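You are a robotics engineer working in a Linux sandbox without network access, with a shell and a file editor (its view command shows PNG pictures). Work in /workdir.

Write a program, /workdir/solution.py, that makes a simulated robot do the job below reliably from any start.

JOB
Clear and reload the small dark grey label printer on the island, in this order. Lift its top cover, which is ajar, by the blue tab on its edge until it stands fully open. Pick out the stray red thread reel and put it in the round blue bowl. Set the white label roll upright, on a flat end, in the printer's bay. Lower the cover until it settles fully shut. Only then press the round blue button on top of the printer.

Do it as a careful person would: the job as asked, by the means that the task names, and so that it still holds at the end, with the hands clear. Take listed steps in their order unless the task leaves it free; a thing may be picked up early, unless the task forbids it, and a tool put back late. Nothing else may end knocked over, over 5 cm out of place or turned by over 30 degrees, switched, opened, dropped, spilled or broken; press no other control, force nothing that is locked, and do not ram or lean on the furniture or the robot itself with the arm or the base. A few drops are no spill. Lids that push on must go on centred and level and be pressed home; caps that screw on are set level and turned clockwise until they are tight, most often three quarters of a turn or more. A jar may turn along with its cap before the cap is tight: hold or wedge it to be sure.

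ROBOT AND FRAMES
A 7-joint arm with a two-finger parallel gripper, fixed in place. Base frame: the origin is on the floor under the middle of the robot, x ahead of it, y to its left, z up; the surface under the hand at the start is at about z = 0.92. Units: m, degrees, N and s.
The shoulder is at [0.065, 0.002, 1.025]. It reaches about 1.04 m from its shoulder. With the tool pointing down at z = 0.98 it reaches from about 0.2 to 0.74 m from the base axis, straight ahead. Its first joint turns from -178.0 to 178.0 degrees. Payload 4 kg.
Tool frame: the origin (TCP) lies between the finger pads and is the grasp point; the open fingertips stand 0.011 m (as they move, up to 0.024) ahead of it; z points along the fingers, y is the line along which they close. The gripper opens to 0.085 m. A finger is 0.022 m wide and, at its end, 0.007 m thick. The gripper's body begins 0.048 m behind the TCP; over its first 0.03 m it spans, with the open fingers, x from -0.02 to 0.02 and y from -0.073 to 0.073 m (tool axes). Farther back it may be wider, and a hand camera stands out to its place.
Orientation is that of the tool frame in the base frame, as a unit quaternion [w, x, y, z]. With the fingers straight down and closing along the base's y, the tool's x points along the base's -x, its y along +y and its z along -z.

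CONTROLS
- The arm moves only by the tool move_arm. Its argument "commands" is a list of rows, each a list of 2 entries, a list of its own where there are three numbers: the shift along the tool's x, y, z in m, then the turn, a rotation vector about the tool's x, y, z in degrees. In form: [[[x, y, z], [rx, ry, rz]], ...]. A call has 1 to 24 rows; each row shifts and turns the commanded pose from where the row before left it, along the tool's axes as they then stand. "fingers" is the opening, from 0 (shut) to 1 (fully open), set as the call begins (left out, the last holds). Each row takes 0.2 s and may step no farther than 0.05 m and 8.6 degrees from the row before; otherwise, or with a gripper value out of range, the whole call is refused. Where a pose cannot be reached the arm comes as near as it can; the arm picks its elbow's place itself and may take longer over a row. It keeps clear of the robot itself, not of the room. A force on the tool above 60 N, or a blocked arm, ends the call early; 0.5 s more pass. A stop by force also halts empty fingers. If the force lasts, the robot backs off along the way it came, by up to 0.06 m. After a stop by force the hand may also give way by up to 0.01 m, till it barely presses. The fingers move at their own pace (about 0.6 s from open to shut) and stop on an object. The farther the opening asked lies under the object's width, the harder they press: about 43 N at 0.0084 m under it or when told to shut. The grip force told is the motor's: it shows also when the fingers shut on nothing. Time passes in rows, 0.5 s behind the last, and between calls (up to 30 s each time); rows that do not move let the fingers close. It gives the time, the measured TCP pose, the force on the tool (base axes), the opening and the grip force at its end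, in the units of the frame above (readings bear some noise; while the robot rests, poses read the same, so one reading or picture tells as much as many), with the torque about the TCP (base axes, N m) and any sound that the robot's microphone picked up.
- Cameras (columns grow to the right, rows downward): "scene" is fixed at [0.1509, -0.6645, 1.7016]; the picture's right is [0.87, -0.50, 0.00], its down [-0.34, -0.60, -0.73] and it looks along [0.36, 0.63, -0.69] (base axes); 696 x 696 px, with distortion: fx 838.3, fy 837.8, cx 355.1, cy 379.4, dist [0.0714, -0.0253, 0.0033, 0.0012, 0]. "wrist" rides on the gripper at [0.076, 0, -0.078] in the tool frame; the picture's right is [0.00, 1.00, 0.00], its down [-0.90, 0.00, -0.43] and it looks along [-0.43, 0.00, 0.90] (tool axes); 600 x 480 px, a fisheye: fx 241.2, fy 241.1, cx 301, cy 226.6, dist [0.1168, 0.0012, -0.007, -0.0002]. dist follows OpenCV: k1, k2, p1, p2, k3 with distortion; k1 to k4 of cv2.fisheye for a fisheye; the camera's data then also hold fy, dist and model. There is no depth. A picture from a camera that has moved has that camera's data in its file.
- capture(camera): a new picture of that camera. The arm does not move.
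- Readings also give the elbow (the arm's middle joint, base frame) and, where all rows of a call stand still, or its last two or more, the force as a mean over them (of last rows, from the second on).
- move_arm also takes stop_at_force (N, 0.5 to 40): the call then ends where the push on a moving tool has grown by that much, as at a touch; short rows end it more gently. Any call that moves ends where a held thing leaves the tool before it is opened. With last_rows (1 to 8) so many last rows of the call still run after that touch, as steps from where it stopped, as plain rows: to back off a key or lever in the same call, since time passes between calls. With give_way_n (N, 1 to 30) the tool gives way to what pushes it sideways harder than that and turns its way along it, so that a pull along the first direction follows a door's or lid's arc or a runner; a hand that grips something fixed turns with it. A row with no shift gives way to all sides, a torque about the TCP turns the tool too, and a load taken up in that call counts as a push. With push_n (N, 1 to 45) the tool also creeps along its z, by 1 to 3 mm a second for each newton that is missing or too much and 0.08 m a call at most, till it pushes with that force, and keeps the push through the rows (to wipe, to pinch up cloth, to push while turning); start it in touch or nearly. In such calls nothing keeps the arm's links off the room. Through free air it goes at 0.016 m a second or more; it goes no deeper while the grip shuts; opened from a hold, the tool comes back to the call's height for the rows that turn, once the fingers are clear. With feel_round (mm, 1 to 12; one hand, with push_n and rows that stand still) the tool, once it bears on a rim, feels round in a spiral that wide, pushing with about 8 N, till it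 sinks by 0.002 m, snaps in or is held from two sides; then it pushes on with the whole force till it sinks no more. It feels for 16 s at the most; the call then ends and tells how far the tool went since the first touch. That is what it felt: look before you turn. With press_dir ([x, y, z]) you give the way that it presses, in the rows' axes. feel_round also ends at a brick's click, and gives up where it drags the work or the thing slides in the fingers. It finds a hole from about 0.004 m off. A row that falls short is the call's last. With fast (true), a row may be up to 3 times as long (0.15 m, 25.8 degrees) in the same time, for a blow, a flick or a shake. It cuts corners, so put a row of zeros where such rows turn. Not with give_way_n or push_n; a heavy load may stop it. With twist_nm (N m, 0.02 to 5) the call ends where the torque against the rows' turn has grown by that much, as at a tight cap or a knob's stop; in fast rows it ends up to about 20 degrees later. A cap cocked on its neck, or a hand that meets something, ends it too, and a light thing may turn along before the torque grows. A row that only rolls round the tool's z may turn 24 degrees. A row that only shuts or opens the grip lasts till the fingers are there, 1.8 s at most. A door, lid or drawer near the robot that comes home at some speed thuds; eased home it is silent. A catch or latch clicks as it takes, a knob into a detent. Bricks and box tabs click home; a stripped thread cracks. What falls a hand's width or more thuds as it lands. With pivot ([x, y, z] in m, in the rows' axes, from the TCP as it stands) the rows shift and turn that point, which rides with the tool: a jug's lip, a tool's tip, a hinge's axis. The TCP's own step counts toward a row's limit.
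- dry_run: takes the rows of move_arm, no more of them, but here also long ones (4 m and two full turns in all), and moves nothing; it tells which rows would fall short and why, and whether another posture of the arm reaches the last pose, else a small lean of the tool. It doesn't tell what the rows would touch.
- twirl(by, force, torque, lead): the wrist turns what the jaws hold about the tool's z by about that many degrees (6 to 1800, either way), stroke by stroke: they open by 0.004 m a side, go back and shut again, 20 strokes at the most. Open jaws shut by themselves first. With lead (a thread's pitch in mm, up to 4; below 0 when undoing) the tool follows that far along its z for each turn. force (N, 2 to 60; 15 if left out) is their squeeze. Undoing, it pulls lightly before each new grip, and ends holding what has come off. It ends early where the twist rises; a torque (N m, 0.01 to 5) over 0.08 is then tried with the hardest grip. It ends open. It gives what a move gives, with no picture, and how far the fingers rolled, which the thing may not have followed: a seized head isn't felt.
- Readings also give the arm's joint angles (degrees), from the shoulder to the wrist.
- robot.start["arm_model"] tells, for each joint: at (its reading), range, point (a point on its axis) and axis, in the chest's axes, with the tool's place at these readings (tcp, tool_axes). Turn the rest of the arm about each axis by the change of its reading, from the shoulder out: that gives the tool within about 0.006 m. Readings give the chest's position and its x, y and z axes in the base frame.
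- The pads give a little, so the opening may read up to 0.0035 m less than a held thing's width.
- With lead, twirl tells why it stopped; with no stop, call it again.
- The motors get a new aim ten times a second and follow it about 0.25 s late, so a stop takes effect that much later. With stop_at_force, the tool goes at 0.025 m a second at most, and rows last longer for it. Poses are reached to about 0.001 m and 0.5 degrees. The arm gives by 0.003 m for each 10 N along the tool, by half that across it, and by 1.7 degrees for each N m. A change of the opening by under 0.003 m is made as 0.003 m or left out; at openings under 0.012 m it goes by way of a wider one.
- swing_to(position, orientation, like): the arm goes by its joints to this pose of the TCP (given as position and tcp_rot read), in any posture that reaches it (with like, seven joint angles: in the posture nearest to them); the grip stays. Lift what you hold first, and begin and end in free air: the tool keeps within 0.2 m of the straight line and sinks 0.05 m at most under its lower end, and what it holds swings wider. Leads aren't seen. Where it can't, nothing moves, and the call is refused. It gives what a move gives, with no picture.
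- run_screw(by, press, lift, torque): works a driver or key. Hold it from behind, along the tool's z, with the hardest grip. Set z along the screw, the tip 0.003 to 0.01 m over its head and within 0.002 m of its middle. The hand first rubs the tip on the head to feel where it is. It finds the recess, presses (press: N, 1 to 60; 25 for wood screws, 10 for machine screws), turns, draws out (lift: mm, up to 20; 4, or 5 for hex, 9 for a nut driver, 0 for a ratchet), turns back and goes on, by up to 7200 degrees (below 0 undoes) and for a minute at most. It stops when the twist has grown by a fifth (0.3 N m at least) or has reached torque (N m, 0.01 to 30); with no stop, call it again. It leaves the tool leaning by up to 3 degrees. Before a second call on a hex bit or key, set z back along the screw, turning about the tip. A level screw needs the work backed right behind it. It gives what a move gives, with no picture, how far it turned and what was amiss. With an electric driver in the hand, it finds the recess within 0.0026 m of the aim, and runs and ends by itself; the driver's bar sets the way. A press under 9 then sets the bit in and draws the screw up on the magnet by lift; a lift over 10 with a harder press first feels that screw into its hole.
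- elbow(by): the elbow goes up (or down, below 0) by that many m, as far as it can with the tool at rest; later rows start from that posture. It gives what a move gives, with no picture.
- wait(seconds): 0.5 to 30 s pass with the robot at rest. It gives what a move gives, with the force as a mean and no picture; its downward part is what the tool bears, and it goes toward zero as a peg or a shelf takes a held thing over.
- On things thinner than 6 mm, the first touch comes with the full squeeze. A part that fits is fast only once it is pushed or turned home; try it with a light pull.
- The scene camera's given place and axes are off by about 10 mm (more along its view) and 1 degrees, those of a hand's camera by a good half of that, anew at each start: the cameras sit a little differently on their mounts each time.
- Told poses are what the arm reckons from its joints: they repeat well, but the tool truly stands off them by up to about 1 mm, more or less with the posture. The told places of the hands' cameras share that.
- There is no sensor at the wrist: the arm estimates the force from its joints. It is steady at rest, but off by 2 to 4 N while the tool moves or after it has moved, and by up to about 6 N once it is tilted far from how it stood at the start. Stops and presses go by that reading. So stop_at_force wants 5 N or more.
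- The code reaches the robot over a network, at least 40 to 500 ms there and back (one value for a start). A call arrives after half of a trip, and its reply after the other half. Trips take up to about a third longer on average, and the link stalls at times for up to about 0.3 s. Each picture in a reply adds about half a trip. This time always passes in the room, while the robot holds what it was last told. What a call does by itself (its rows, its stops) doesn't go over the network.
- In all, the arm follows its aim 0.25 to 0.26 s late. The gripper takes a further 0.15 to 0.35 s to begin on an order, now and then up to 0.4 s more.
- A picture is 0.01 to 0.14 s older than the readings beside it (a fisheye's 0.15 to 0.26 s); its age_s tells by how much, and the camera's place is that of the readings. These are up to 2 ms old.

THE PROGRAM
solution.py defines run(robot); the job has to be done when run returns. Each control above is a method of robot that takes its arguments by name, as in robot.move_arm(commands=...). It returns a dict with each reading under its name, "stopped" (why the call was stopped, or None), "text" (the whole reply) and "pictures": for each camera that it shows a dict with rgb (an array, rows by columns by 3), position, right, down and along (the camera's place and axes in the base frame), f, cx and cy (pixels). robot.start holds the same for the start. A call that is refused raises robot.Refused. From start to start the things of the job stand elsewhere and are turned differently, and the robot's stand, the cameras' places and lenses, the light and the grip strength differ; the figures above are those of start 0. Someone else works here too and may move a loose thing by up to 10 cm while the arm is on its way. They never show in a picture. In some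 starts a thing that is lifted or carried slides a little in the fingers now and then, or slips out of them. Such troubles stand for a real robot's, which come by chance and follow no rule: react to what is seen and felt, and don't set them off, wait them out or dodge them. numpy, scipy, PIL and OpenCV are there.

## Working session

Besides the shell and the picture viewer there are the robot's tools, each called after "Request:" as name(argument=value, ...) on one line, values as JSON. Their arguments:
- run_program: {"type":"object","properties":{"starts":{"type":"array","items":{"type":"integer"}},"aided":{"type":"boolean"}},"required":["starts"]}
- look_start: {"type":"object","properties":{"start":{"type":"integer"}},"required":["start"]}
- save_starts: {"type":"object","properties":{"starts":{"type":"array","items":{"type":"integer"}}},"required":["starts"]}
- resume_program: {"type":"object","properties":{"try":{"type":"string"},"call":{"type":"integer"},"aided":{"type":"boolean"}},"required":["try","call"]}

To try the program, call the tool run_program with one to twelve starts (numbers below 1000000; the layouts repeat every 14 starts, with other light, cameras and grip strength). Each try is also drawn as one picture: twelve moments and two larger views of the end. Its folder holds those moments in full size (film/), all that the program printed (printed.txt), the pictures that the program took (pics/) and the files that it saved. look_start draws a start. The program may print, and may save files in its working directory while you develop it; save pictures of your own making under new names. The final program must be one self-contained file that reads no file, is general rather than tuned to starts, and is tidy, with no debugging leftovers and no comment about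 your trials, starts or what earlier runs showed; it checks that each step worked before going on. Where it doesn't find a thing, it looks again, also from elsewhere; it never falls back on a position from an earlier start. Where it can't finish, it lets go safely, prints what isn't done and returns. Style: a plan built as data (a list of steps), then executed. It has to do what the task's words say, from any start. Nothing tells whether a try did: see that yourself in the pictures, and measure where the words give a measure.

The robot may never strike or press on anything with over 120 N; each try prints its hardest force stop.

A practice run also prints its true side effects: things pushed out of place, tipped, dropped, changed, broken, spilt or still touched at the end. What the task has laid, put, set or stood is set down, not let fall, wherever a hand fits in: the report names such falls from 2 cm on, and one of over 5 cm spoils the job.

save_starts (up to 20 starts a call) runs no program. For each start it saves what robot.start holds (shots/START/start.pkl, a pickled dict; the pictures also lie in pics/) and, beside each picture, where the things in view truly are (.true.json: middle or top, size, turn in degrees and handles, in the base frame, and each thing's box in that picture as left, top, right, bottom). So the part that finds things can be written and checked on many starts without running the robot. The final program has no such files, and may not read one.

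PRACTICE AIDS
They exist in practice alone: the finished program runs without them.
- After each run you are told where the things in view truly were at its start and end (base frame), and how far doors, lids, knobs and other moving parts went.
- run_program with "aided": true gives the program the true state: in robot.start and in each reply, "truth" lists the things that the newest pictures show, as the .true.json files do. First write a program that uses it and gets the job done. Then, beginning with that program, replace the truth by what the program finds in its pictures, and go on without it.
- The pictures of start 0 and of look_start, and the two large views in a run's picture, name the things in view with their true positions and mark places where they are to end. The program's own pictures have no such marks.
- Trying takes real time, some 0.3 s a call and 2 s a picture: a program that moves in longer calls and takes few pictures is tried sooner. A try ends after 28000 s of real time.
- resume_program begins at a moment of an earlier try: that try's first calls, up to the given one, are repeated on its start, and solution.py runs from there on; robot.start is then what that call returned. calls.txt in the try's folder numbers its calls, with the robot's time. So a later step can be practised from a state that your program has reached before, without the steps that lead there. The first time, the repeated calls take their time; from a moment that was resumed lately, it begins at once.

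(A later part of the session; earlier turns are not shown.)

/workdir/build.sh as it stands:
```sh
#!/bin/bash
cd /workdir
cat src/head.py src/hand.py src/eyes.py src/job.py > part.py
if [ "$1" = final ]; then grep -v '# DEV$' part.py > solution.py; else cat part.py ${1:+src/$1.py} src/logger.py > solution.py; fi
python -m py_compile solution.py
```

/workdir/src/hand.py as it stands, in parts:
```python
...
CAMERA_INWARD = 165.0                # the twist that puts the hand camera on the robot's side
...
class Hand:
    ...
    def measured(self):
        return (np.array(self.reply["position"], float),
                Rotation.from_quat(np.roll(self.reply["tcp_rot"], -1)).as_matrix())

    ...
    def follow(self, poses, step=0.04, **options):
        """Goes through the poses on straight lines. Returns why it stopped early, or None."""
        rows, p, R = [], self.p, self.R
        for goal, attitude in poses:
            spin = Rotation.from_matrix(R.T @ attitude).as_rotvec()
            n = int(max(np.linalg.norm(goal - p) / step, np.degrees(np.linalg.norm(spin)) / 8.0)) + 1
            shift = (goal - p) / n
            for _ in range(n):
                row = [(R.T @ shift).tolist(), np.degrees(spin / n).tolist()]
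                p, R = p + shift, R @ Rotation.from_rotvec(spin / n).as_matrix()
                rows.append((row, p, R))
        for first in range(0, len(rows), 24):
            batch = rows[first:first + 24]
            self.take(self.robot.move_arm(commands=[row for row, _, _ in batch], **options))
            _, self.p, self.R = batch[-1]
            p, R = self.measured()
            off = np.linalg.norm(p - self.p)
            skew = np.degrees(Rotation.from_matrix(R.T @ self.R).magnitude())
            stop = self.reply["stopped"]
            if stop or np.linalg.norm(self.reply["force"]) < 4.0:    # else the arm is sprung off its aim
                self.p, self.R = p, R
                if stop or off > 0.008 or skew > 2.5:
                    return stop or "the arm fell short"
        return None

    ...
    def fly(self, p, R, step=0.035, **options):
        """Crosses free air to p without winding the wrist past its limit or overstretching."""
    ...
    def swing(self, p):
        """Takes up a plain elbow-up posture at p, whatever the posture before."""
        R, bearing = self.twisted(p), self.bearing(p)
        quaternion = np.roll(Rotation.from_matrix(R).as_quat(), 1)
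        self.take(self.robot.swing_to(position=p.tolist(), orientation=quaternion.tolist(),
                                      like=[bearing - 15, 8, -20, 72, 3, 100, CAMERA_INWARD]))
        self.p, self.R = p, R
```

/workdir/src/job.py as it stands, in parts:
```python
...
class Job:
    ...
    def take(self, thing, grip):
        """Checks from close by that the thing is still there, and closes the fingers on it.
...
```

```bash
cd /workdir && sed -n 420,570p src/job.py; cat src/logger.py; cat summ.py
```

```text
        p = at_height(printer.point((-0.27, -0.12, 0.0)), LOOKOUT)
        view = self.look_from(p, hand.twisted(p))
        room = np.stack(np.meshgrid(np.arange(-0.06, 0.061, 0.005), np.arange(-0.15, 0.051, 0.005), [0.0]), axis=-1)
        places = [at_height(printer.point((-0.3, y, 0.0)), COUNTER) for y in (-0.1, -0.05, 0.0, 0.05, -0.15, -0.2)]
        return min(places, key=lambda place: round(clutter([view], place + room[:, :, 0] @ printer.axes.T).mean(), 2))

    def core_end(self, roll):
        """The lying roll's axis, pointing to the end that shows the core."""
        hand, centre = self.hand, roll.centre
        axis = max(roll.axis, -roll.axis, key=lambda axis: hand.twist(centre, heading(-axis)))
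        p = centre + 0.035 * axis + 0.11 * UP
        view = self.look_from(p, hand.facing(p, heading(-axis)))
        print("core end", [blob.is_core for _, blob in Roll.spot(view, centre[2], centre)])  # DEV
        return axis if any(blob.is_core for _, blob in Roll.spot(view, centre[2], centre)) else -axis

    def turn_over(self, roll, views):
        """Takes the roll to a free place and tips it there until it settles a quarter turn on.

        A lying roll that could only be gripped the wrong way round is just laid there."""
        hand, place = self.hand, self.free_place()
        if not roll.upright:
            roll.axis = self.core_end(roll)
        grip = self.choose_grip(roll, views)
        self.pick(roll, grip)
        self.carry(place, hand.twisted(place, 90))
        if roll.upright or grip.turned == 0:
            R = turn(level(hand.bearing(place)), TIP_OVER) @ hand.R
            middle = place + (np.hypot(roll.radius, roll.length / 2) + DESCENT) * UP
            self.expect(hand.fly(middle - (tip_length(grip.width) + grip.shift[2]) * R[:, 2], R))
        self.set_down()
        hand.fly(at_height(hand.p, HOVER), hand.R)

    def reel_to_bowl(self):
        self.last_seen.setdefault(Reel, self.printer.point(BAY))
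        self.find_bowl()
        reel, views = self.find(Reel)
        if apart(reel.centre, self.bowl) < BOWL_RADIUS:
            return
        self.pick(reel, self.choose_grip(reel, views))
        for _ in range(4):
            self.carry(at_height(self.bowl, COUNTER + BOWL_FLOOR), self.hand.twisted(self.bowl))
            seen = spot_bowl(self.look())
            print("bowl held", seen)  # DEV
            if seen is None:
                self.find_bowl()
            elif apart(seen, self.bowl) > 0.005:
                self.bowl = seen
            else:
                return self.set_down()
        raise Trouble("the bowl is not where it was")

    def reel_in_bowl(self):
        self.find_bowl()
        places = Reel.spot(self.look(), COUNTER + BOWL_FLOOR + Reel.length / 2, self.bowl)
        return any(apart(place, self.bowl) < BOWL_RADIUS - Reel.radius for place, _ in places)

    def roll_to_bay(self):
        roll, views = self.find(Roll)
        for _ in range(4):
            if roll.upright and (roll.shows_core or self.flipped):
                break
            self.turn_over(roll, views)
            self.flipped = self.flipped or roll.upright
            roll, views = self.find(Roll)
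        if not roll.upright:
            raise Trouble("the roll is still lying")
        if not self.printer.has_in_bay(roll.centre):
            floor = self.printer.point(BAY)
            self.pick(roll, self.choose_grip(roll, views))
            self.carry(floor, self.hand.facing(floor, self.printer.yaw))
            self.confirm_printer(self.look())
            self.set_down()

    def roll_in_bay(self):
        roll, _ = self.measure(Roll, self.printer.point(BAY) + Roll.length / 2 * UP)
        return (roll is not None and roll.upright and self.printer.has_in_bay(roll.centre)
                and roll.centre[2] < self.printer.point(BAY)[2] + roll.half_height + 0.008)

    # -- the button

    def press_button(self):
        hand, button = self.hand, self.printer.point(BUTTON)
        self.travel(button + 0.04 * UP, hand.facing(button, self.printer.yaw), gap=0.0)
        self.clicked = self.press(button, step=0.002)
        print("clicked", self.clicked, hand.p - button)  # DEV

    def button_was_pressed(self):
        p = self.printer.point((-0.08, 0.0, 0.1))
        lit = self.printer.lamp_lit(self.look_from(p, self.hand.facing(p, self.printer.yaw)))
        print("lit", lit)  # DEV
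        return lit or self.clicked

    # -- when a step goes wrong

    def withdraw(self):
        """Leaves the hand empty and clear: what it still holds goes back to where it came from."""
        hand = self.hand
        try:
            if self.holding():
                p, R = self.taken_at
                if apart(hand.p, p) > 0.02:
                    self.travel(p + DESCENT * UP, R)
                self.feel_down(at_height(hand.p, p[2] - 0.01), 6)
        except Trouble as trouble:
            print(f"While putting a thing back: {trouble}.")
        if self.held is not None:
            self.let_go()
        elif hand.p[2] < LOOKOUT - 0.03:
            hand.move(hand.p - 0.03 * hand.R[:, 2], step=0.01)
        hand.fly(at_height(hand.p, max(hand.p[2], OVER_COVER)), hand.R, step=0.02)

    def carry_out(self, step):
        """Does a step and checks it, afresh after any trouble. Returns whether it is done."""
        for _ in range(step.tries):
            try:
                if not self.printer_known:
                    self.find_printer()
                step.act(self)
                if step.check(self):
                    return True
                print(f"Trying to {step.what}: the check doesn't show it done.")
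            except (Trouble, self.robot.Refused) as trouble:
                print(f"Trying to {step.what}: {trouble}.")
            self.withdraw()
        return False


Step = namedtuple("Step", "what act check tries")

PLAN = [
    Step("lift the cover fully open", Job.open_cover, Job.cover_is_open, tries=4),
    Step("put the reel in the bowl", Job.reel_to_bowl, Job.reel_in_bowl, tries=12),
    Step("stand the roll in the bay", Job.roll_to_bay, Job.roll_in_bay, tries=12),
    Step("lower the cover until it is shut", Job.shut_cover, Job.cover_is_shut, tries=4),
    Step("press the button", Job.press_button, Job.button_was_pressed, tries=3),
]


def run(robot):
    job = Job(robot)
    job.hand.swing(at_height(job.hand.shoulder + 0.36 * level(10), LOOKOUT))
    for done, step in enumerate(PLAN):
        if not job.carry_out(step):
            print("Not done: " + "; ".join(left.what for left in PLAN[done:]) + ".")
            break
    job.withdraw()


import pickle, traceback, builtins
np.set_printoptions(precision=4, suppress=True, linewidth=200)
LOG=open('log.txt','w')
def print(*a):
    builtins.print('   >>',*a,file=LOG,flush=True)
    if str(a[0])[:1].isupper(): builtins.print(*a)
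class Logged:
    def __init__(s, robot):
        s.robot=robot; s.start=robot.start; s.Refused=robot.Refused; s.shots=[]; s.last=robot.start; s.n=0
    def __getattr__(s, name):
        f=getattr(s.robot,name)
        def call(**kw):
            names=[fr.name for fr in traceback.extract_stack()[:-1]]
            who='>'.join(n for n in names[len(names)-names[::-1].index('run'):] if n not in ('real_run','carry_out','follow','look','look_from'))[-60:]
            r=f(**kw); s.n+=1
            w=lambda *a: builtins.print(*a,file=LOG,flush=True)
            if name=='capture':
                pic=r['pictures'][kw['camera']]
                s.shots.append(dict(pic,rgb=cv2.imencode('.png',pic['rgb'])[1],cam=kw['camera'],tag=who,n=s.n,truth=r.get('truth'),tcp=s.last['position'],quat=s.last['tcp_rot'],gap=s.last['finger_gap']))
                w(f'#{s.n} capture[{len(s.shots)-1}]',who)
            elif 'position' in r:
                s.last=r
                if name=='wait': return r
                extra=[l[:60] for l in r['text'].splitlines() if l.split(':')[0] not in ('mean force','clock','position','tcp_rot','force','moment','finger_gap','grip_force','joint angles','elbow',"joints allow a turn about the tool's z of",'chest position','chest axes')]
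                w(f'#{s.n}',who,len(kw.get('commands',[])),*[f'{k[0]}={v:.2f}' for k,v in kw.items() if k in('fingers','stop_at_force')],'t',r['clock'],r['position'],'F',r['force'],'gap',r['finger_gap'],r['grip_force'],'q',[round(x) for x in r['joint angles']],' | '.join(extra))
            else: w(f'#{s.n}',name,r['text'])
            return r
        return call
    def save(s): pickle.dump(s.shots,open('shots.pkl','wb'))
real_run=run
def run(robot):
    robot=Logged(robot)
    try: real_run(robot)
    finally: robot.save()
import sys,glob,re
for d in sorted(glob.glob(f'runs/{sys.argv[1]}_*'),key=lambda d:int(d.split('start')[1])):
    L=open(d+'/log.txt').read().splitlines()
    g=lambda k:[l.split(k,1)[1].strip() for l in L if l.startswith('   >> '+k)]
    fit=[f.split(']')[1].split()[:4] for f in g('fit')]
    print(d[5:],'fit',[(round(float(f[0]),1),round(float(f[1]),1),f[2],round(float(f[3]),2)) for f in fit],'cov',' '.join(g('cover')),'down',[round(float(x.split()[0])*1000,1) for x in g('set_down')],
      'err',[round(float(x.split()[-1])*1000,1) for x in g('measure')],[x[0] for x in g('latched')+g('clicked')+g('lit')],'push',sum('press>move' in l for l in L))
    for l in L:
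        if 'left the tool' in l or 'thud' in l or 'fell' in l or ('stopped' in l and not re.search('set_down|press>',l)): print('     ',re.sub(r' q \[.*?\]','',l)[:200])
```

```bash
cd /workdir && python - <<'E'
import re
s=open('src/hand.py').read()
s=s.replace('''            self.take(self.robot.move_arm(commands=[row for row, _, _ in batch], **options))
''','''            try:
                self.take(self.robot.move_arm(commands=[row for row, _, _ in batch], **options))
            except self.robot.Refused as refusal:
                return f"the move was refused ({refusal})"
''')
s=s.replace('''        self.take(self.robot.swing_to(position=p.tolist(), orientation=quaternion.tolist(),
                                      like=[bearing - 15, 8, -20, 72, 3, 100, CAMERA_INWARD]))
        self.p, self.R = p, R
''','''        try:
            self.take(self.robot.swing_to(position=p.tolist(), orientation=quaternion.tolist(),
                                          like=[bearing - 15, 8, -20, 72, 3, 100, CAMERA_INWARD]))
            self.p, self.R = self.measured()
        except self.robot.Refused:
            self.fly(p, R)
''')
open('src/hand.py','w').write(s)
s=open('src/job.py').read()
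s=s.replace("except (Trouble, self.robot.Refused) as trouble:","except Trouble as trouble:")
open('src/job.py','w').write(s)
E
grep -n "swing" runs/017*/log.txt | head -3; grep -n "^#2 " runs/017*/log.txt | head -3; ./build.sh && echo ok
```

```text
runs/017_start64/log.txt:1:#1 swing 0 t 15.8 [0.4096, 0.0656, 1.1998] F [0.6, 0.6, -1.3] gap 0.0852 0.1 q [-8, 8, -23, 71, 3, 102, 161] 
runs/017_start64/log.txt:17:#17 open_cover>swing_cover>travel>fly 1 f=0.24 t 35.6 [0.5449, 0.0407, 1.0624] F [1.3, -0.3, 0.5] gap 0.0195 0.0 q [8, 3, 0, 111, 8, 32, 76] 
runs/017_start64/log.txt:18:#19 capture[5] open_cover>swing_cover
runs/017_start64/log.txt:2:#2 find_printer>views>travel>fly 1 f=1.00 t 16.7 [0.4096, 0.0655, 1.1998] F [0.8, 0.5, -1.3] gap 0.0852 0.1 q [-8, 8, -23, 71, 3, 102, 161] 
runs/017_start65/log.txt:2:#2 find_printer>views>travel>fly 1 f=1.00 t 5.5 [0.4103, 0.0596, 1.1999] F [0.0, 0.9, -2.4] gap 0.0852 0.0 q [-7, 8, -20, 70, 3, 102, 163] 
ok
```

Request:
run_program(starts=[100,101,102,103,104,105,106,63])

```text
start 100: the program ran to its end; ended at 293 s after 161 calls; force stops 0; side effects: none; picture: runs/018_start100/film.png
truly, at the start (base frame, m): printer lid middle [0.612, 0.09, 1.001], turned to 25.0 degrees (shut 0.0, open 110.0); red thread reel middle [0.607, 0.09, 0.952], turned 0.0 degrees; dessert coupe middle [0.6, -0.37, 0.948], turned 0.0 degrees; label roll middle [0.47, -0.11, 0.94], turned 114.0 degrees; printer roll bay top [0.607, 0.09, 0.932], turned -90.0 degrees; print button middle [0.544, 0.06, 0.984], slid to -0.0 (shut 0.0, open 0.003); ejector knob middle [0.6, -0.056, 0.978], turned to 0.0 degrees (shut 0.0, open 360.0); label printer middle [0.54, 0.09, 0.95], turned -90.0 degrees; ice maker module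 middle [0.6, -0.17, 0.945], turned 90.0 degrees; right module screw middle [0.63, -0.222, 0.977], turned to -0.0 degrees (shut 0.0, open 1080.0); module cover middle [0.604, -0.255, 0.972], turned to -0.0 degrees (shut 0.0, open 120.0); left module screw middle [0.63, -0.288, 0.977], turned to -0.0 degrees (shut 0.0, open 1080.0)
truly, at the end (base frame, m): printer lid middle [0.608, 0.09, 0.983], turned to -0.0 degrees (shut 0.0, open 110.0); red thread reel middle [0.6, -0.371, 0.946], turned -49.0 degrees; dessert coupe middle [0.6, -0.37, 0.948], turned 0.0 degrees; print button middle [0.544, 0.06, 0.984], slid to -0.0 (shut 0.0, open 0.003); label printer middle [0.54, 0.09, 0.95], turned -90.0 degrees; ejector knob middle [0.6, -0.056, 0.978], turned to 0.0 degrees (shut 0.0, open 360.0); label printer cord middle [0.711, 0.185, 0.928]; label printer plug middle [0.778, 0.22, 0.99], turned -90.0 degrees; new water filter middle [0.82, 0.09, 1.005], turned 0.0 degrees; new water filter middle [0.82, 0.02, 1.005], turned 0.0 degrees; battery charger middle [0.6, 0.32, 0.94], turned -90.0 degrees; new water filter middle [0.82, -0.05, 1.005], turned 0.0 degrees; battery charger plug middle [0.778, 0.325, 0.99], turned -90.0 degrees; steel polish cap middle [0.82, -0.15, 1.142], turned -90.0 degrees; ice maker module middle [0.6, -0.17, 0.945], turned 90.0 degrees; right module screw middle [0.63, -0.222, 0.977], turned to -0.0 degrees (shut 0.0, open 1080.0)
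truly, parts that move: printer lid turns from 0 (shut) to 110 (open) degrees: 25 at the start, -0 to 110 on the way, -0 at the end; print button slides from 0 (shut) to 3 (open) mm: -0 at the start, -0 to 2.6 on the way, -0 at the end; ejector knob turns from 0 (shut) to 360 (open) degrees: 0 at the start, 0 to 0 on the way, 0 at the end; right module screw turns from 0 (shut) to 1080 (open) degrees: -0 at the start, -0 to -0 on the way, -0 at the end; module cover turns from 0 (shut) to 120 (open) degrees: -0 at the start, -0 to -0 on the way, -0 at the end; left module screw turns from 0 (shut) to 1080 (open) degrees: -0 at the start, -0 to -0 on the way, -0 at the end
Trying to stand the roll in the bay: the roll slipped out of the fingers.
Trying to stand the roll in the bay: the roll slipped out of the fingers.

start 101: the program ran to its end; ended at 243 s after 130 calls; force stops 0; side effects: none; picture: runs/018_start101/film.png
truly, at the start (base frame, m): printer lid middle [0.612, 0.09, 1.001], turned to 25.0 degrees (shut 0.0, open 110.0); red thread reel middle [0.607, 0.09, 0.952], turned 0.0 degrees; dessert coupe middle [0.551, -0.389, 0.948], turned -172.0 degrees; label roll middle [0.379, -0.082, 0.94], turned -168.0 degrees; printer roll bay top [0.607, 0.09, 0.932], turned -90.0 degrees; print button middle [0.544, 0.06, 0.984], slid to -0.0 (shut 0.0, open 0.003); ejector knob middle [0.6, -0.056, 0.978], turned to 0.0 degrees (shut 0.0, open 360.0); module cover middle [0.604, -0.255, 0.972], turned to -0.0 degrees (shut 0.0, open 120.0); ice maker module middle [0.6, -0.17, 0.945], turned 90.0 degrees; right module screw middle [0.63, -0.222, 0.977], turned to -0.0 degrees (shut 0.0, open 1080.0); left module screw middle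 [0.63, -0.288, 0.977], turned to -0.0 degrees (shut 0.0, open 1080.0); label printer middle [0.54, 0.09, 0.95], turned -90.0 degrees; spare flare nut middle [0.329, -0.485, 0.932], turned -14.0 degrees; spare flare nut middle [0.361, -0.485, 0.932], turned 1.0 degrees; spare flare nut middle [0.392, -0.485, 0.932], turned -10.0 degrees; spare flare nut middle [0.331, -0.515, 0.932], turned 12.0 degrees
truly, at the end (base frame, m): printer lid middle [0.608, 0.09, 0.983], turned to -0.0 degrees (shut 0.0, open 110.0); red thread reel middle [0.551, -0.39, 0.946], turned -52.0 degrees; dessert coupe middle [0.551, -0.389, 0.948], turned -172.0 degrees; print button middle [0.544, 0.06, 0.984], slid to -0.0 (shut 0.0, open 0.003); label printer middle [0.54, 0.09, 0.95], turned -90.0 degrees; ejector knob middle [0.6, -0.056, 0.978], turned to 0.0 degrees (shut 0.0, open 360.0); label printer cord middle [0.711, 0.185, 0.928]; label printer plug middle [0.778, 0.22, 0.99], turned -90.0 degrees; new water filter middle [0.82, 0.09, 1.005], turned 0.0 degrees; new water filter middle [0.82, 0.02, 1.005], turned 0.0 degrees; battery charger middle [0.6, 0.32, 0.94], turned -90.0 degrees; new water filter middle [0.82, -0.05, 1.005], turned 0.0 degrees; battery charger plug middle [0.778, 0.325, 0.99], turned -90.0 degrees; steel polish cap middle [0.82, -0.15, 1.142], turned -90.0 degrees; ice maker module middle [0.6, -0.17, 0.945], turned 90.0 degrees; battery charger cord middle [0.727, 0.329, 0.93]
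truly, parts that move: printer lid turns from 0 (shut) to 110 (open) degrees: 25 at the start, -0 to 110 on the way, -0 at the end; print button slides from 0 (shut) to 3 (open) mm: -0 at the start, -0 to 2.5 on the way, -0 at the end; ejector knob turns from 0 (shut) to 360 (open) degrees: 0 at the start, 0 to 0 on the way, 0 at the end; module cover turns from 0 (shut) to 120 (open) degrees: -0 at the start, -0 to -0 on the way, -0 at the end; right module screw turns from 0 (shut) to 1080 (open) degrees: -0 at the start, -0 to -0 on the way, -0 at the end; left module screw turns from 0 (shut) to 1080 (open) degrees: -0 at the start, -0 to -0 on the way, -0 at the end; top island storage drawer slides from 0 (shut) to 455 (open) mm: 0 at the start, 0 to 0 on the way, 0 at the end

start 102: the program ran to its end; ended at 201 s after 130 calls; force stops 0; side effects: none; picture: runs/018_start102/film.png
truly, at the start (base frame, m): printer lid middle [0.612, 0.04, 1.001], turned to 25.0 degrees (shut 0.0, open 110.0); red thread reel middle [0.607, 0.04, 0.952], turned 0.0 degrees; dessert coupe middle [0.449, -0.296, 0.948], turned 90.0 degrees; label roll middle [0.376, -0.438, 0.94], turned 86.0 degrees; print button middle [0.544, 0.01, 0.984], slid to -0.0 (shut 0.0, open 0.003); label printer middle [0.54, 0.04, 0.95], turned -90.0 degrees; ejector knob middle [0.6, -0.106, 0.978], turned to 0.0 degrees (shut 0.0, open 360.0); ice maker module middle [0.6, -0.22, 0.945], turned 90.0 degrees; battery charger middle [0.6, 0.27, 0.94], turned -90.0 degrees; right module screw middle [0.63, -0.272, 0.977], turned to -0.0 degrees (shut 0.0, open 1080.0); module cover middle [0.604, -0.305, 0.972], turned to -0.0 degrees (shut 0.0, open 120.0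); label printer cord middle [0.711, 0.135, 0.928]
truly, at the end (base frame, m): printer lid middle [0.608, 0.04, 0.983], turned to -0.0 degrees (shut 0.0, open 110.0); red thread reel middle [0.45, -0.296, 0.946], turned -48.0 degrees; dessert coupe middle [0.449, -0.296, 0.948], turned 90.0 degrees; print button middle [0.544, 0.01, 0.984], slid to -0.0 (shut 0.0, open 0.003); label printer middle [0.54, 0.04, 0.95], turned -90.0 degrees; ejector knob middle [0.6, -0.106, 0.978], turned to 0.0 degrees (shut 0.0, open 360.0); label printer cord middle [0.711, 0.135, 0.928]; label printer plug middle [0.778, 0.17, 0.99], turned -90.0 degrees; new water filter middle [0.82, 0.04, 1.005], turned 0.0 degrees; new water filter middle [0.82, -0.03, 1.005], turned 0.0 degrees; battery charger middle [0.6, 0.27, 0.94], turned -90.0 degrees; new water filter middle [0.82, -0.1, 1.005], turned 0.0 degrees; battery charger plug middle [0.778, 0.275, 0.99], turned -90.0 degrees; steel polish cap middle [0.82, -0.2, 1.142], turned -90.0 degrees; ice maker module middle [0.6, -0.22, 0.945], turned 90.0 degrees; battery charger cord middle [0.727, 0.279, 0.93]
truly, parts that move: printer lid turns from 0 (shut) to 110 (open) degrees: 25 at the start, -0 to 110 on the way, -0 at the end; print button slides from 0 (shut) to 3 (open) mm: -0 at the start, -0 to 1.8 on the way, -0 at the end; ejector knob turns from 0 (shut) to 360 (open) degrees: 0 at the start, 0 to 0 on the way, 0 at the end; right module screw turns from 0 (shut) to 1080 (open) degrees: -0 at the start, -0 to -0 on the way, -0 at the end; module cover turns from 0 (shut) to 120 (open) degrees: -0 at the start, -0 to -0 on the way, -0 at the end; heat gun trigger slides from 0 (shut) to 7 (open) mm: -0 at the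 start, -0 to -0 on the way, -0 at the end; left module screw turns from 0 (shut) to 1080 (open) degrees: -0 at the start, -0 to -0 on the way, -0 at the end

start 103: the program ran to its end; ended at 262 s after 131 calls; force stops 0; side effects: none; picture: runs/018_start103/film.png
truly, at the start (base frame, m): printer lid middle [0.612, 0.14, 1.001], turned to 25.0 degrees (shut 0.0, open 110.0); red thread reel middle [0.607, 0.14, 0.952], turned 0.0 degrees; dessert coupe middle [0.6, -0.32, 0.948], turned 0.0 degrees; label roll middle [0.481, -0.348, 0.94], turned 176.0 degrees; print button middle [0.544, 0.11, 0.984], slid to -0.0 (shut 0.0, open 0.003); spare flare nut middle [0.329, -0.435, 0.932], turned -14.0 degrees; spare flare nut middle [0.361, -0.435, 0.932], turned 1.0 degrees; spare flare nut middle [0.392, -0.435, 0.932], turned -10.0 degrees; spare flare nut middle [0.331, -0.465, 0.932], turned 12.0 degrees; spare flare nut middle [0.361, -0.466, 0.932], turned -8.0 degrees; spare flare nut middle [0.391, -0.465, 0.932], turned 4.0 degrees; module cover middle [0.604, -0.205, 0.972], turned to -0.0 degrees (shut 0.0, open 120.0); flare nut bin middle [0.39, -0.48, 0.937], turned 0.0 degrees; spare flare nut middle [0.361, -0.495, 0.932], turned 11.0 degrees; wire nut middle [0.513, -0.431, 0.937], turned -12.0 degrees; spare flare nut middle [0.33, -0.497, 0.932], turned -14.0 degrees
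truly, at the end (base frame, m): printer lid middle [0.609, 0.14, 0.983], turned to -0.0 degrees (shut 0.0, open 110.0); red thread reel middle [0.6, -0.322, 0.946], turned -45.0 degrees; dessert coupe middle [0.6, -0.32, 0.948], turned 0.0 degrees; print button middle [0.544, 0.11, 0.984], slid to -0.0 (shut 0.0, open 0.003); label printer middle [0.54, 0.14, 0.95], turned -90.0 degrees; ejector knob middle [0.6, -0.006, 0.978], turned to 0.0 degrees (shut 0.0, open 360.0); label printer cord middle [0.711, 0.235, 0.928]; label printer plug middle [0.778, 0.27, 0.99], turned -90.0 degrees; new water filter middle [0.82, 0.14, 1.005], turned 0.0 degrees; new water filter middle [0.82, 0.07, 1.005], turned 0.0 degrees; battery charger middle [0.6, 0.37, 0.94], turned -90.0 degrees; new water filter middle [0.82, 0.0, 1.005], turned 0.0 degrees; battery charger plug middle [0.778, 0.375, 0.99], turned -90.0 degrees; steel polish cap middle [0.82, -0.1, 1.142], turned -90.0 degrees; ice maker module middle [0.6, -0.12, 0.945], turned 90.0 degrees; battery charger cord middle [0.727, 0.379, 0.93]
truly, parts that move: printer lid turns from 0 (shut) to 110 (open) degrees: 25 at the start, -0 to 110 on the way, -0 at the end; print button slides from 0 (shut) to 3 (open) mm: -0 at the start, -0 to 2.5 on the way, -0 at the end; module cover turns from 0 (shut) to 120 (open) degrees: -0 at the start, -0 to -0 on the way, -0 at the end; ejector knob turns from 0 (shut) to 360 (open) degrees: 0 at the start, 0 to 0 on the way, 0 at the end; right module screw turns from 0 (shut) to 1080 (open) degrees: -0 at the start, -0 to -0 on the way, -0 at the end; left module screw turns from 0 (shut) to 1080 (open) degrees: -0 at the start, -0 to -0 on the way, -0 at the end

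start 104: the program ran to its end; ended at 256 s after 161 calls; force stops 0; side effects: none; picture: runs/018_start104/film.png
truly, at the start (base frame, m): printer lid middle [0.562, 0.14, 1.001], turned to 25.0 degrees (shut 0.0, open 110.0); red thread reel middle [0.557, 0.14, 0.952], turned 0.0 degrees; dessert coupe middle [0.499, -0.326, 0.948], turned 90.0 degrees; label roll middle [0.25, -0.097, 0.94], turned 75.0 degrees; printer roll bay top [0.557, 0.14, 0.932], turned -90.0 degrees; print button middle [0.494, 0.11, 0.984], slid to -0.0 (shut 0.0, open 0.003); ejector knob middle [0.55, -0.006, 0.978], turned to 0.0 degrees (shut 0.0, open 360.0); module cover middle [0.554, -0.205, 0.972], turned to -0.0 degrees (shut 0.0, open 120.0); right module screw middle [0.58, -0.172, 0.977], turned to -0.0 degrees (shut 0.0, open 1080.0); ice maker module middle [0.55, -0.12, 0.945], turned 90.0 degrees; left module screw middle [0.58, -0.238, 0.977], turned to -0.0 degrees (shut 0.0, open 1080.0); label printer middle [0.49, 0.14, 0.95], turned -90.0 degrees; steel polish cap middle [0.77, -0.1, 1.142], turned -90.0 degrees; steel polish middle [0.77, -0.1, 1.02], turned -90.0 degrees
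truly, at the end (base frame, m): printer lid middle [0.558, 0.14, 0.983], turned to -0.0 degrees (shut 0.0, open 110.0); red thread reel middle [0.499, -0.325, 0.946], turned -66.0 degrees; dessert coupe middle [0.499, -0.326, 0.948], turned 91.0 degrees; print button middle [0.494, 0.11, 0.984], slid to -0.0 (shut 0.0, open 0.003); label printer middle [0.49, 0.14, 0.95], turned -90.0 degrees; ejector knob middle [0.55, -0.006, 0.978], turned to 0.0 degrees (shut 0.0, open 360.0); label printer cord middle [0.661, 0.235, 0.928]; label printer plug middle [0.728, 0.27, 0.99], turned -90.0 degrees; new water filter middle [0.77, 0.14, 1.005], turned 0.0 degrees; new water filter middle [0.77, 0.07, 1.005], turned 0.0 degrees; battery charger middle [0.55, 0.37, 0.94], turned -90.0 degrees; new water filter middle [0.77, 0.0, 1.005], turned 0.0 degrees; battery charger plug middle [0.728, 0.375, 0.99], turned -90.0 degrees; steel polish cap middle [0.77, -0.1, 1.142], turned -90.0 degrees; ice maker module middle [0.55, -0.12, 0.945], turned 90.0 degrees; battery charger cord middle [0.677, 0.379, 0.93]
truly, parts that move: printer lid turns from 0 (shut) to 110 (open) degrees: 25 at the start, -0 to 110 on the way, -0 at the end; print button slides from 0 (shut) to 3 (open) mm: -0 at the start, -0 to 2.1 on the way, -0 at the end; ejector knob turns from 0 (shut) to 360 (open) degrees: 0 at the start, 0 to 0 on the way, 0 at the end; module cover turns from 0 (shut) to 120 (open) degrees: -0 at the start, -0 to -0 on the way, -0 at the end; right module screw turns from 0 (shut) to 1080 (open) degrees: -0 at the start, -0 to -0 on the way, -0 at the end; left module screw turns from 0 (shut) to 1080 (open) degrees: -0 at the start, -0 to -0 on the way, -0 at the end
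Trying to stand the roll in the bay: the roll slipped out of the fingers.
Trying to stand the roll in the bay: the roll doesn't show where it was.

start 105: the program ran to its end; ended at 283 s after 169 calls; force stops 0; side effects: none; picture: runs/018_start105/film.png
truly, at the start (base frame, m): printer lid middle [0.562, 0.09, 1.001], turned to 25.0 degrees (shut 0.0, open 110.0); red thread reel middle [0.557, 0.09, 0.952], turned 0.0 degrees; dessert coupe middle [0.399, -0.334, 0.948], turned -1.0 degrees; label roll middle [0.236, -0.125, 0.94], turned 152.0 degrees; printer roll bay top [0.557, 0.09, 0.932], turned -90.0 degrees; print button middle [0.494, 0.06, 0.984], slid to -0.0 (shut 0.0, open 0.003); label printer middle [0.49, 0.09, 0.95], turned -90.0 degrees; battery charger middle [0.55, 0.32, 0.94], turned -90.0 degrees; spare battery middle [0.465, 0.45, 0.941], turned 0.0 degrees; label printer cord middle [0.661, 0.185, 0.928]; label printer plug middle [0.728, 0.22, 0.99], turned -90.0 degrees; ejector knob middle [0.55, -0.056, 0.978], turned to 0.0 degrees (shut 0.0, open 360.0); battery charger plug middle [0.728, 0.325, 0.99], turned -90.0 degrees; battery charger cord middle [0.677, 0.329, 0.93]; new water filter middle [0.77, 0.09, 1.005], turned 0.0 degrees; heat gun middle [0.75, 0.495, 1.049], turned 90.0 degrees
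truly, at the end (base frame, m): printer lid middle [0.558, 0.09, 0.983], turned to -0.0 degrees (shut 0.0, open 110.0); red thread reel middle [0.399, -0.335, 0.946], turned -59.0 degrees; dessert coupe middle [0.399, -0.334, 0.948], turned -1.0 degrees; print button middle [0.494, 0.06, 0.984], slid to -0.0 (shut 0.0, open 0.003); label printer middle [0.49, 0.09, 0.95], turned -90.0 degrees; ejector knob middle [0.55, -0.056, 0.978], turned to 0.0 degrees (shut 0.0, open 360.0); label printer cord middle [0.661, 0.185, 0.928]; label printer plug middle [0.728, 0.22, 0.99], turned -90.0 degrees; new water filter middle [0.77, 0.09, 1.005], turned 0.0 degrees; new water filter middle [0.77, 0.02, 1.005], turned 0.0 degrees; battery charger middle [0.55, 0.32, 0.94], turned -90.0 degrees; new water filter middle [0.77, -0.05, 1.005], turned 0.0 degrees; battery charger plug middle [0.728, 0.325, 0.99], turned -90.0 degrees; steel polish cap middle [0.77, -0.15, 1.142], turned -90.0 degrees; ice maker module middle [0.55, -0.17, 0.945], turned 90.0 degrees; right module screw middle [0.58, -0.222, 0.977], turned to -0.0 degrees (shut 0.0, open 1080.0)
truly, parts that move: printer lid turns from 0 (shut) to 110 (open) degrees: 25 at the start, -0 to 110 on the way, -0 at the end; print button slides from 0 (shut) to 3 (open) mm: -0 at the start, -0 to 2.1 on the way, -0 at the end; ejector knob turns from 0 (shut) to 360 (open) degrees: 0 at the start, 0 to 0 on the way, 0 at the end; right module screw turns from 0 (shut) to 1080 (open) degrees: -0 at the start, -0 to -0 on the way, -0 at the end; module cover turns from 0 (shut) to 120 (open) degrees: -0 at the start, -0 to -0 on the way, -0 at the end; left module screw turns from 0 (shut) to 1080 (open) degrees: -0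 at the start, -0 to -0 on the way, -0 at the end; top island storage drawer slides from 0 (shut) to 455 (open) mm: 0 at the start, 0 to 0 on the way, 0 at the end
Trying to stand the roll in the bay: the roll slipped out of the fingers.

start 106: the program ran to its end; ended at 296 s after 163 calls; force stops 0; side effects: none; picture: runs/018_start106/film.png
truly, at the start (base frame, m): printer lid middle [0.612, 0.04, 1.001], turned to 25.0 degrees (shut 0.0, open 110.0); red thread reel middle [0.607, 0.04, 0.952], turned 0.0 degrees; dessert coupe middle [0.6, -0.42, 0.948], turned 0.0 degrees; label roll middle [0.494, -0.305, 0.94], turned -163.0 degrees; printer roll bay top [0.607, 0.04, 0.932], turned -90.0 degrees; print button middle [0.544, 0.01, 0.984], slid to -0.0 (shut 0.0, open 0.003); ejector knob middle [0.6, -0.106, 0.978], turned to 0.0 degrees (shut 0.0, open 360.0); label printer middle [0.54, 0.04, 0.95], turned -90.0 degrees; ice maker module middle [0.6, -0.22, 0.945], turned 90.0 degrees; right module screw middle [0.63, -0.272, 0.977], turned to -0.0 degrees (shut 0.0, open 1080.0); module cover middle [0.604, -0.305, 0.972], turned to -0.0 degrees (shut 0.0, open 120.0); left module screw middle [0.63, -0.338, 0.977], turned to -0.0 degrees (shut 0.0, open 1080.0)
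truly, at the end (base frame, m): printer lid middle [0.608, 0.04, 0.983], turned to -0.0 degrees (shut 0.0, open 110.0); red thread reel middle [0.606, -0.422, 0.946], turned -7.0 degrees; dessert coupe middle [0.6, -0.42, 0.948], turned 0.0 degrees; print button middle [0.544, 0.01, 0.984], slid to -0.0 (shut 0.0, open 0.003); label printer middle [0.54, 0.04, 0.95], turned -90.0 degrees; ejector knob middle [0.6, -0.106, 0.978], turned to 0.0 degrees (shut 0.0, open 360.0); label printer cord middle [0.711, 0.135, 0.928]; label printer plug middle [0.778, 0.17, 0.99], turned -90.0 degrees; new water filter middle [0.82, 0.04, 1.005], turned 0.0 degrees; new water filter middle [0.82, -0.03, 1.005], turned 0.0 degrees; battery charger middle [0.6, 0.27, 0.94], turned -90.0 degrees; new water filter middle [0.82, -0.1, 1.005], turned 0.0 degrees; battery charger plug middle [0.778, 0.275, 0.99], turned -90.0 degrees; steel polish cap middle [0.82, -0.2, 1.142], turned -90.0 degrees; ice maker module middle [0.6, -0.22, 0.945], turned 90.0 degrees; battery charger cord middle [0.727, 0.279, 0.93]
truly, parts that move: printer lid turns from 0 (shut) to 110 (open) degrees: 25 at the start, -0 to 110 on the way, -0 at the end; print button slides from 0 (shut) to 3 (open) mm: -0 at the start, -0 to 1.9 on the way, -0 at the end; ejector knob turns from 0 (shut) to 360 (open) degrees: 0 at the start, 0 to 0 on the way, 0 at the end; right module screw turns from 0 (shut) to 1080 (open) degrees: -0 at the start, -0 to -0 on the way, -0 at the end; module cover turns from 0 (shut) to 120 (open) degrees: -0 at the start, -0 to -0 on the way, -0 at the end; left module screw turns from 0 (shut) to 1080 (open) degrees: -0 at the start, -0 to -0 on the way, -0 at the end; top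 island storage drawer slides from 0 (shut) to 455 (open) mm: 0 at the start, 0 to 0 on the way, 0 at the end
Trying to put the reel in the bowl: the reel slipped out of the fingers.
Trying to put the reel in the bowl: the reel doesn't show where it was.

start 63: the program ran to its end; ended at 253 s after 128 calls; force stops 0; side effects: none; picture: runs/018_start63/film.png
truly, at the start (base frame, m): printer lid middle [0.562, 0.09, 1.001], turned to 25.0 degrees (shut 0.0, open 110.0); red thread reel middle [0.557, 0.09, 0.952], turned 0.0 degrees; dessert coupe middle [0.399, -0.334, 0.948], turned -1.0 degrees; label roll middle [0.236, -0.125, 0.94], turned 152.0 degrees; printer roll bay top [0.557, 0.09, 0.932], turned -90.0 degrees; print button middle [0.494, 0.06, 0.984], slid to -0.0 (shut 0.0, open 0.003); label printer middle [0.49, 0.09, 0.95], turned -90.0 degrees; ejector knob middle [0.55, -0.056, 0.978], turned to 0.0 degrees (shut 0.0, open 360.0); battery charger middle [0.55, 0.32, 0.94], turned -90.0 degrees; spare battery middle [0.465, 0.45, 0.941], turned 0.0 degrees; label printer cord middle [0.661, 0.185, 0.928]; label printer plug middle [0.728, 0.22, 0.99], turned -90.0 degrees; top island storage drawer middle [0.391, 0.138, 0.735], slid to 0.0 (shut 0.0, open 0.455)
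truly, at the end (base frame, m): printer lid middle [0.559, 0.09, 0.983], turned to -0.0 degrees (shut 0.0, open 110.0); red thread reel middle [0.4, -0.332, 0.946], turned -59.0 degrees; dessert coupe middle [0.399, -0.334, 0.948], turned -1.0 degrees; print button middle [0.495, 0.06, 0.984], slid to -0.0 (shut 0.0, open 0.003); label printer middle [0.491, 0.09, 0.95], turned -90.0 degrees; ejector knob middle [0.55, -0.056, 0.978], turned to 0.0 degrees (shut 0.0, open 360.0); label printer cord middle [0.661, 0.185, 0.928]; label printer plug middle [0.728, 0.22, 0.99], turned -90.0 degrees; new water filter middle [0.77, 0.09, 1.005], turned 0.0 degrees; new water filter middle [0.77, 0.02, 1.005], turned 0.0 degrees; battery charger middle [0.55, 0.32, 0.94], turned -90.0 degrees; new water filter middle [0.77, -0.05, 1.005], turned 0.0 degrees; battery charger plug middle [0.728, 0.325, 0.99], turned -90.0 degrees; steel polish cap middle [0.77, -0.15, 1.142], turned -90.0 degrees; ice maker module middle [0.55, -0.17, 0.945], turned 90.0 degrees; battery charger cord middle [0.677, 0.329, 0.93]
truly, parts that move: printer lid turns from 0 (shut) to 110 (open) degrees: 25 at the start, -0 to 110 on the way, -0 at the end; print button slides from 0 (shut) to 3 (open) mm: -0 at the start, -0 to 2.2 on the way, -0 at the end; ejector knob turns from 0 (shut) to 360 (open) degrees: 0 at the start, 0 to 0 on the way, 0 at the end; top island storage drawer slides from 0 (shut) to 455 (open) mm: 0 at the start, 0 to 0 on the way, 0 at the end; right module screw turns from 0 (shut) to 1080 (open) degrees: -0 at the start, -0 to -0 on the way, -0 at the end; module cover turns from 0 (shut) to 120 (open) degrees: -0 at the start, -0 to -0 on the way, -0 at the end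; left module screw turns from 0 (shut) to 1080 (open) degrees: -0 at the start, -0 to -0 on the way, -0 at the end
```

```bash
cd /workdir && python summ.py 018; grep -n -B6 -A14 "Trying" runs/018_start100/log.txt | cut -c1-230 | sed 's/ q \[[^]]*\]//' | head -70
```

```text
018_start63 fit [(-0.2, 24.9, '8', 0.0)] cov 109.25 109.25 16.0 0.75 down [0.8, -0.9] err [0.5, 0.8, 0.7] ['T', 'T', 'T'] push 2
018_start100 fit [(-0.4, 25.1, '8', 0.0)] cov 109.0 109.0 14.75 -0.5 down [-1.6, -0.8] err [0.3, 0.6, 0.7, 0.6, 0.6] ['T', 'T', 'T'] push 2
      #83 roll_to_bay>carry>travel>fly 11 t 157.5 [0.4785, 0.0898, 1.0592] F [0.3, -2.3, 0.2] gap 0.0325 0.1 heard: thud | stopped in row 11: the held thing left the tool; the command
      #99 roll_to_bay>pick>rise>fly 5 t 184.5 [0.477, 0.0655, 1.0475] F [0.7, 0.5, -1.4] gap 0.0325 0.1 stopped in row 5: the held thing left the tool; the commande
018_start101 fit [(-0.1, 24.9, '8', 0.0)] cov 109.75 109.75 14.0 0.5 down [0.2, -0.4] err [0.4, 0.9, 0.9] ['T', 'T', 'T'] push 2
018_start102 fit [(-1.2, 25.3, '8', 0.0)] cov 109.75 110.0 14.5 -0.25 down [-1.3, 0.8] err [0.3, 0.7, 0.5] ['T', 'T', 'F'] push 2
018_start103 fit [(-0.3, 24.9, '8', 0.0)] cov 110.25 110.25 16.0 2.0 down [0.1, -0.1] err [0.3, 0.7, 0.5] ['T', 'T', 'T'] push 2
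018_start104 fit [(-0.2, 25.3, '8', 0.0)] cov 110.5 110.5 14.25 0.25 down [-0.7, 0.8] err [0.4, 0.5, 0.6, 0.5, 0.6] ['T', 'T', 'T'] push 2
      #85 roll_to_bay>pick>rise>fly 5 t 138.0 [0.2852, -0.1142, 1.0318] F [0.7, -0.3, -0.7] gap 0.032 0.1 stopped in row 4: the held thing left the tool; the commande
018_start105 fit [(-0.3, 24.9, '8', 0.0)] cov 109.75 109.75 15.5 2.0 down [1.3, 0.1, -0.1] err [0.5, 0.7, 1.4, 0.8, 0.8] ['T', 'T', 'T'] push 2
      #83 roll_to_bay>carry>travel>fly 7 t 131.3 [0.4872, 0.0907, 1.0595] F [0.3, -0.2, -0.3] gap 0.0324 0.2 stopped in row 4: the held thing left the tool; the commande
018_start106 fit [(-0.4, 25.1, '8', 0.0)] cov 108.75 109.0 15.25 0.25 down [4.5, 1.5] err [0.3, 0.3, 0.4, 0.7, 0.6] ['T', 'T', 'T'] push 2
      #50 reel_to_bowl>carry>travel>fly 23 t 96.9 [0.4791, -0.0637, 1.0591] F [0.8, 0.6, 1.0] gap 0.016 0.0 heard: thud | stopped in row 6: the held thing left the tool; the commande
76-#79 capture[19] roll_to_bay>pick>take
77-   >> pick [ 0.4695 -0.1107  0.94  ]
78-#80 roll_to_bay>pick>take>feel_down>move 10 s=8.00 t 150.8 [0.4697, -0.1111, 0.9623] F [-0.1, -0.8, 1.4] gap 0.0683 0.0 
79-#81 roll_to_bay>pick>take>set_gap 3 f=0.38 t 152.8 [0.4703, -0.1118, 0.9626] F [0.6, -0.1, 1.7] gap 0.0423 27.3 
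80-#82 roll_to_bay>pick>rise>fly 5 t 154.6 [0.4698, -0.111, 1.06] F [0.3, -0.4, -0.4] gap 0.0423 27.8 
81-#83 roll_to_bay>carry>travel>fly 11 t 157.5 [0.4785, 0.0898, 1.0592] F [0.3, -2.3, 0.2] gap 0.0325 0.1 heard: thud | stopped in row 11: the held thing left the tool; the command
82:   >> Trying to stand the roll in the bay: the roll slipped out of the fingers.
83-#84 withdraw>let_go>set_gap 3 f=0.64 t 159.3 [0.4786, 0.0901, 1.059] F [-0.3, -1.4, 1.2] gap 0.0542 0.1 
84-#85 withdraw>let_go>fly 5 t 161.1 [0.4781, 0.0897, 1.104] F [0.6, 0.2, -0.4] gap 0.0542 0.2 
85-#86 withdraw>fly 2 t 162.3 [0.4783, 0.0895, 1.14] F [0.9, 1.5, 1.1] gap 0.0542 0.1 
86-#87 roll_to_bay>find>measure>travel>fly 1 f=1.00 t 163.8 [0.4784, 0.0894, 1.1201] F [1.1, -0.2, 1.3] gap 0.0851 0.2 
87-#89 capture[20] roll_to_bay>find>measure
88-#90 roll_to_bay>find>measure>travel>fly 13 f=1.00 t 169.1 [0.4791, 0.0899, 1.12] F [-1.2, 0.7, -0.8] gap 0.0851 0.0 
89-#92 capture[21] roll_to_bay>find>measure
90-   >> costs [np.float64(8.5), np.float64(53.0), np.float64(44.0), np.float64(30.4), np.float64(30.4)] [36, 49, 118, 124]
91-   >> measure roll [0.477  0.0647 0.9509] [0. 0. 1.] 2 0.0007229167409783098
92-   >> grip 0.393 15 [ 0.  0. -1.] 0.068 [0. 0. 0.] inf
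93-#93 roll_to_bay>pick>take>travel>fly 12 f=0.80 t 174.8 [0.4768, 0.0653, 1.0597] F [-0.5, -1.3, 1.4] gap 0.0683 0.0 
94-#94 roll_to_bay>pick>take>travel>fly 2 t 176.0 [0.4766, 0.0642, 1.0235] F [0.0, -0.6, 1.0] gap 0.0683 0.1 
95-#96 capture[22] roll_to_bay>pick>take
96-   >> pick [0.4775 0.0646 0.9509]
97-#97 roll_to_bay>pick>take>feel_down>move 11 s=8.00 t 180.9 [0.4772, 0.0654, 0.9726] F [1.5, -1.3, 1.1] gap 0.0683 0.1 
98-#98 roll_to_bay>pick>take>set_gap 3 f=0.38 t 182.9 [0.4771, 0.0656, 0.9725] F [1.0, 0.0, 1.6] gap 0.0441 30.0 
99-#99 roll_to_bay>pick>rise>fly 5 t 184.5 [0.477, 0.0655, 1.0475] F [0.7, 0.5, -1.4] gap 0.0325 0.1 stopped in row 5: the held thing left the tool; the commande
100:   >> Trying to stand the roll in the bay: the roll slipped out of the fingers.
101-#100 withdraw>let_go>set_gap 3 f=0.64 t 186.5 [0.4771, 0.0656, 1.0476] F [0.0, 0.2, -2.0] gap 0.0542 0.1 
102-#101 withdraw>let_go>fly 5 t 188.3 [0.4764, 0.0657, 1.0925] F [0.1, -0.9, -0.4] gap 0.0542 0.0 
103-#102 withdraw>fly 3 t 189.7 [0.4768, 0.0654, 1.1399] F [0.3, -0.6, -0.6] gap 0.0542 0.0 
104-#103 roll_to_bay>find>measure>travel>fly 2 f=1.00 t 191.4 [0.4766, 0.0655, 1.12] F [0.3, -0.5, 1.8] gap 0.0851 0.1 
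105-#105 capture[23] roll_to_bay>find>measure
106-#106 roll_to_bay>find>measure>travel>fly 13 f=1.00 t 196.7 [0.4766, 0.0657, 1.12] F [1.4, -1.2, 2.3] gap 0.0851 0.1 
107-#108 capture[24] roll_to_bay>find>measure
108-   >> costs [np.float64(7.2), np.float64(52.9), np.float64(52.5), np.float64(35.6), np.float64(34.5)] [37, 42, 89, 132]
109-   >> measure roll [0.4804 0.0686 0.9515] [0. 0. 1.] 2 0.000588157370021791
110-   >> grip 0.39 15 [ 0.  0. -1.] 0.068 [0. 0. 0.] inf
111-#109 roll_to_bay>pick>take>travel>fly 12 f=0.80 t 202.5 [0.481, 0.0678, 1.0593] F [1.1, 0.4, 1.7] gap 0.0683 0.1 
112-#110 roll_to_bay>pick>take>travel>fly 2 t 203.7 [0.481, 0.0696, 1.0234] F [-0.3, 0.0, 1.7] gap 0.0683 0.0 
113-#112 capture[25] roll_to_bay>pick>take
114-   >> pick [0.4802 0.0682 0.9515]
```

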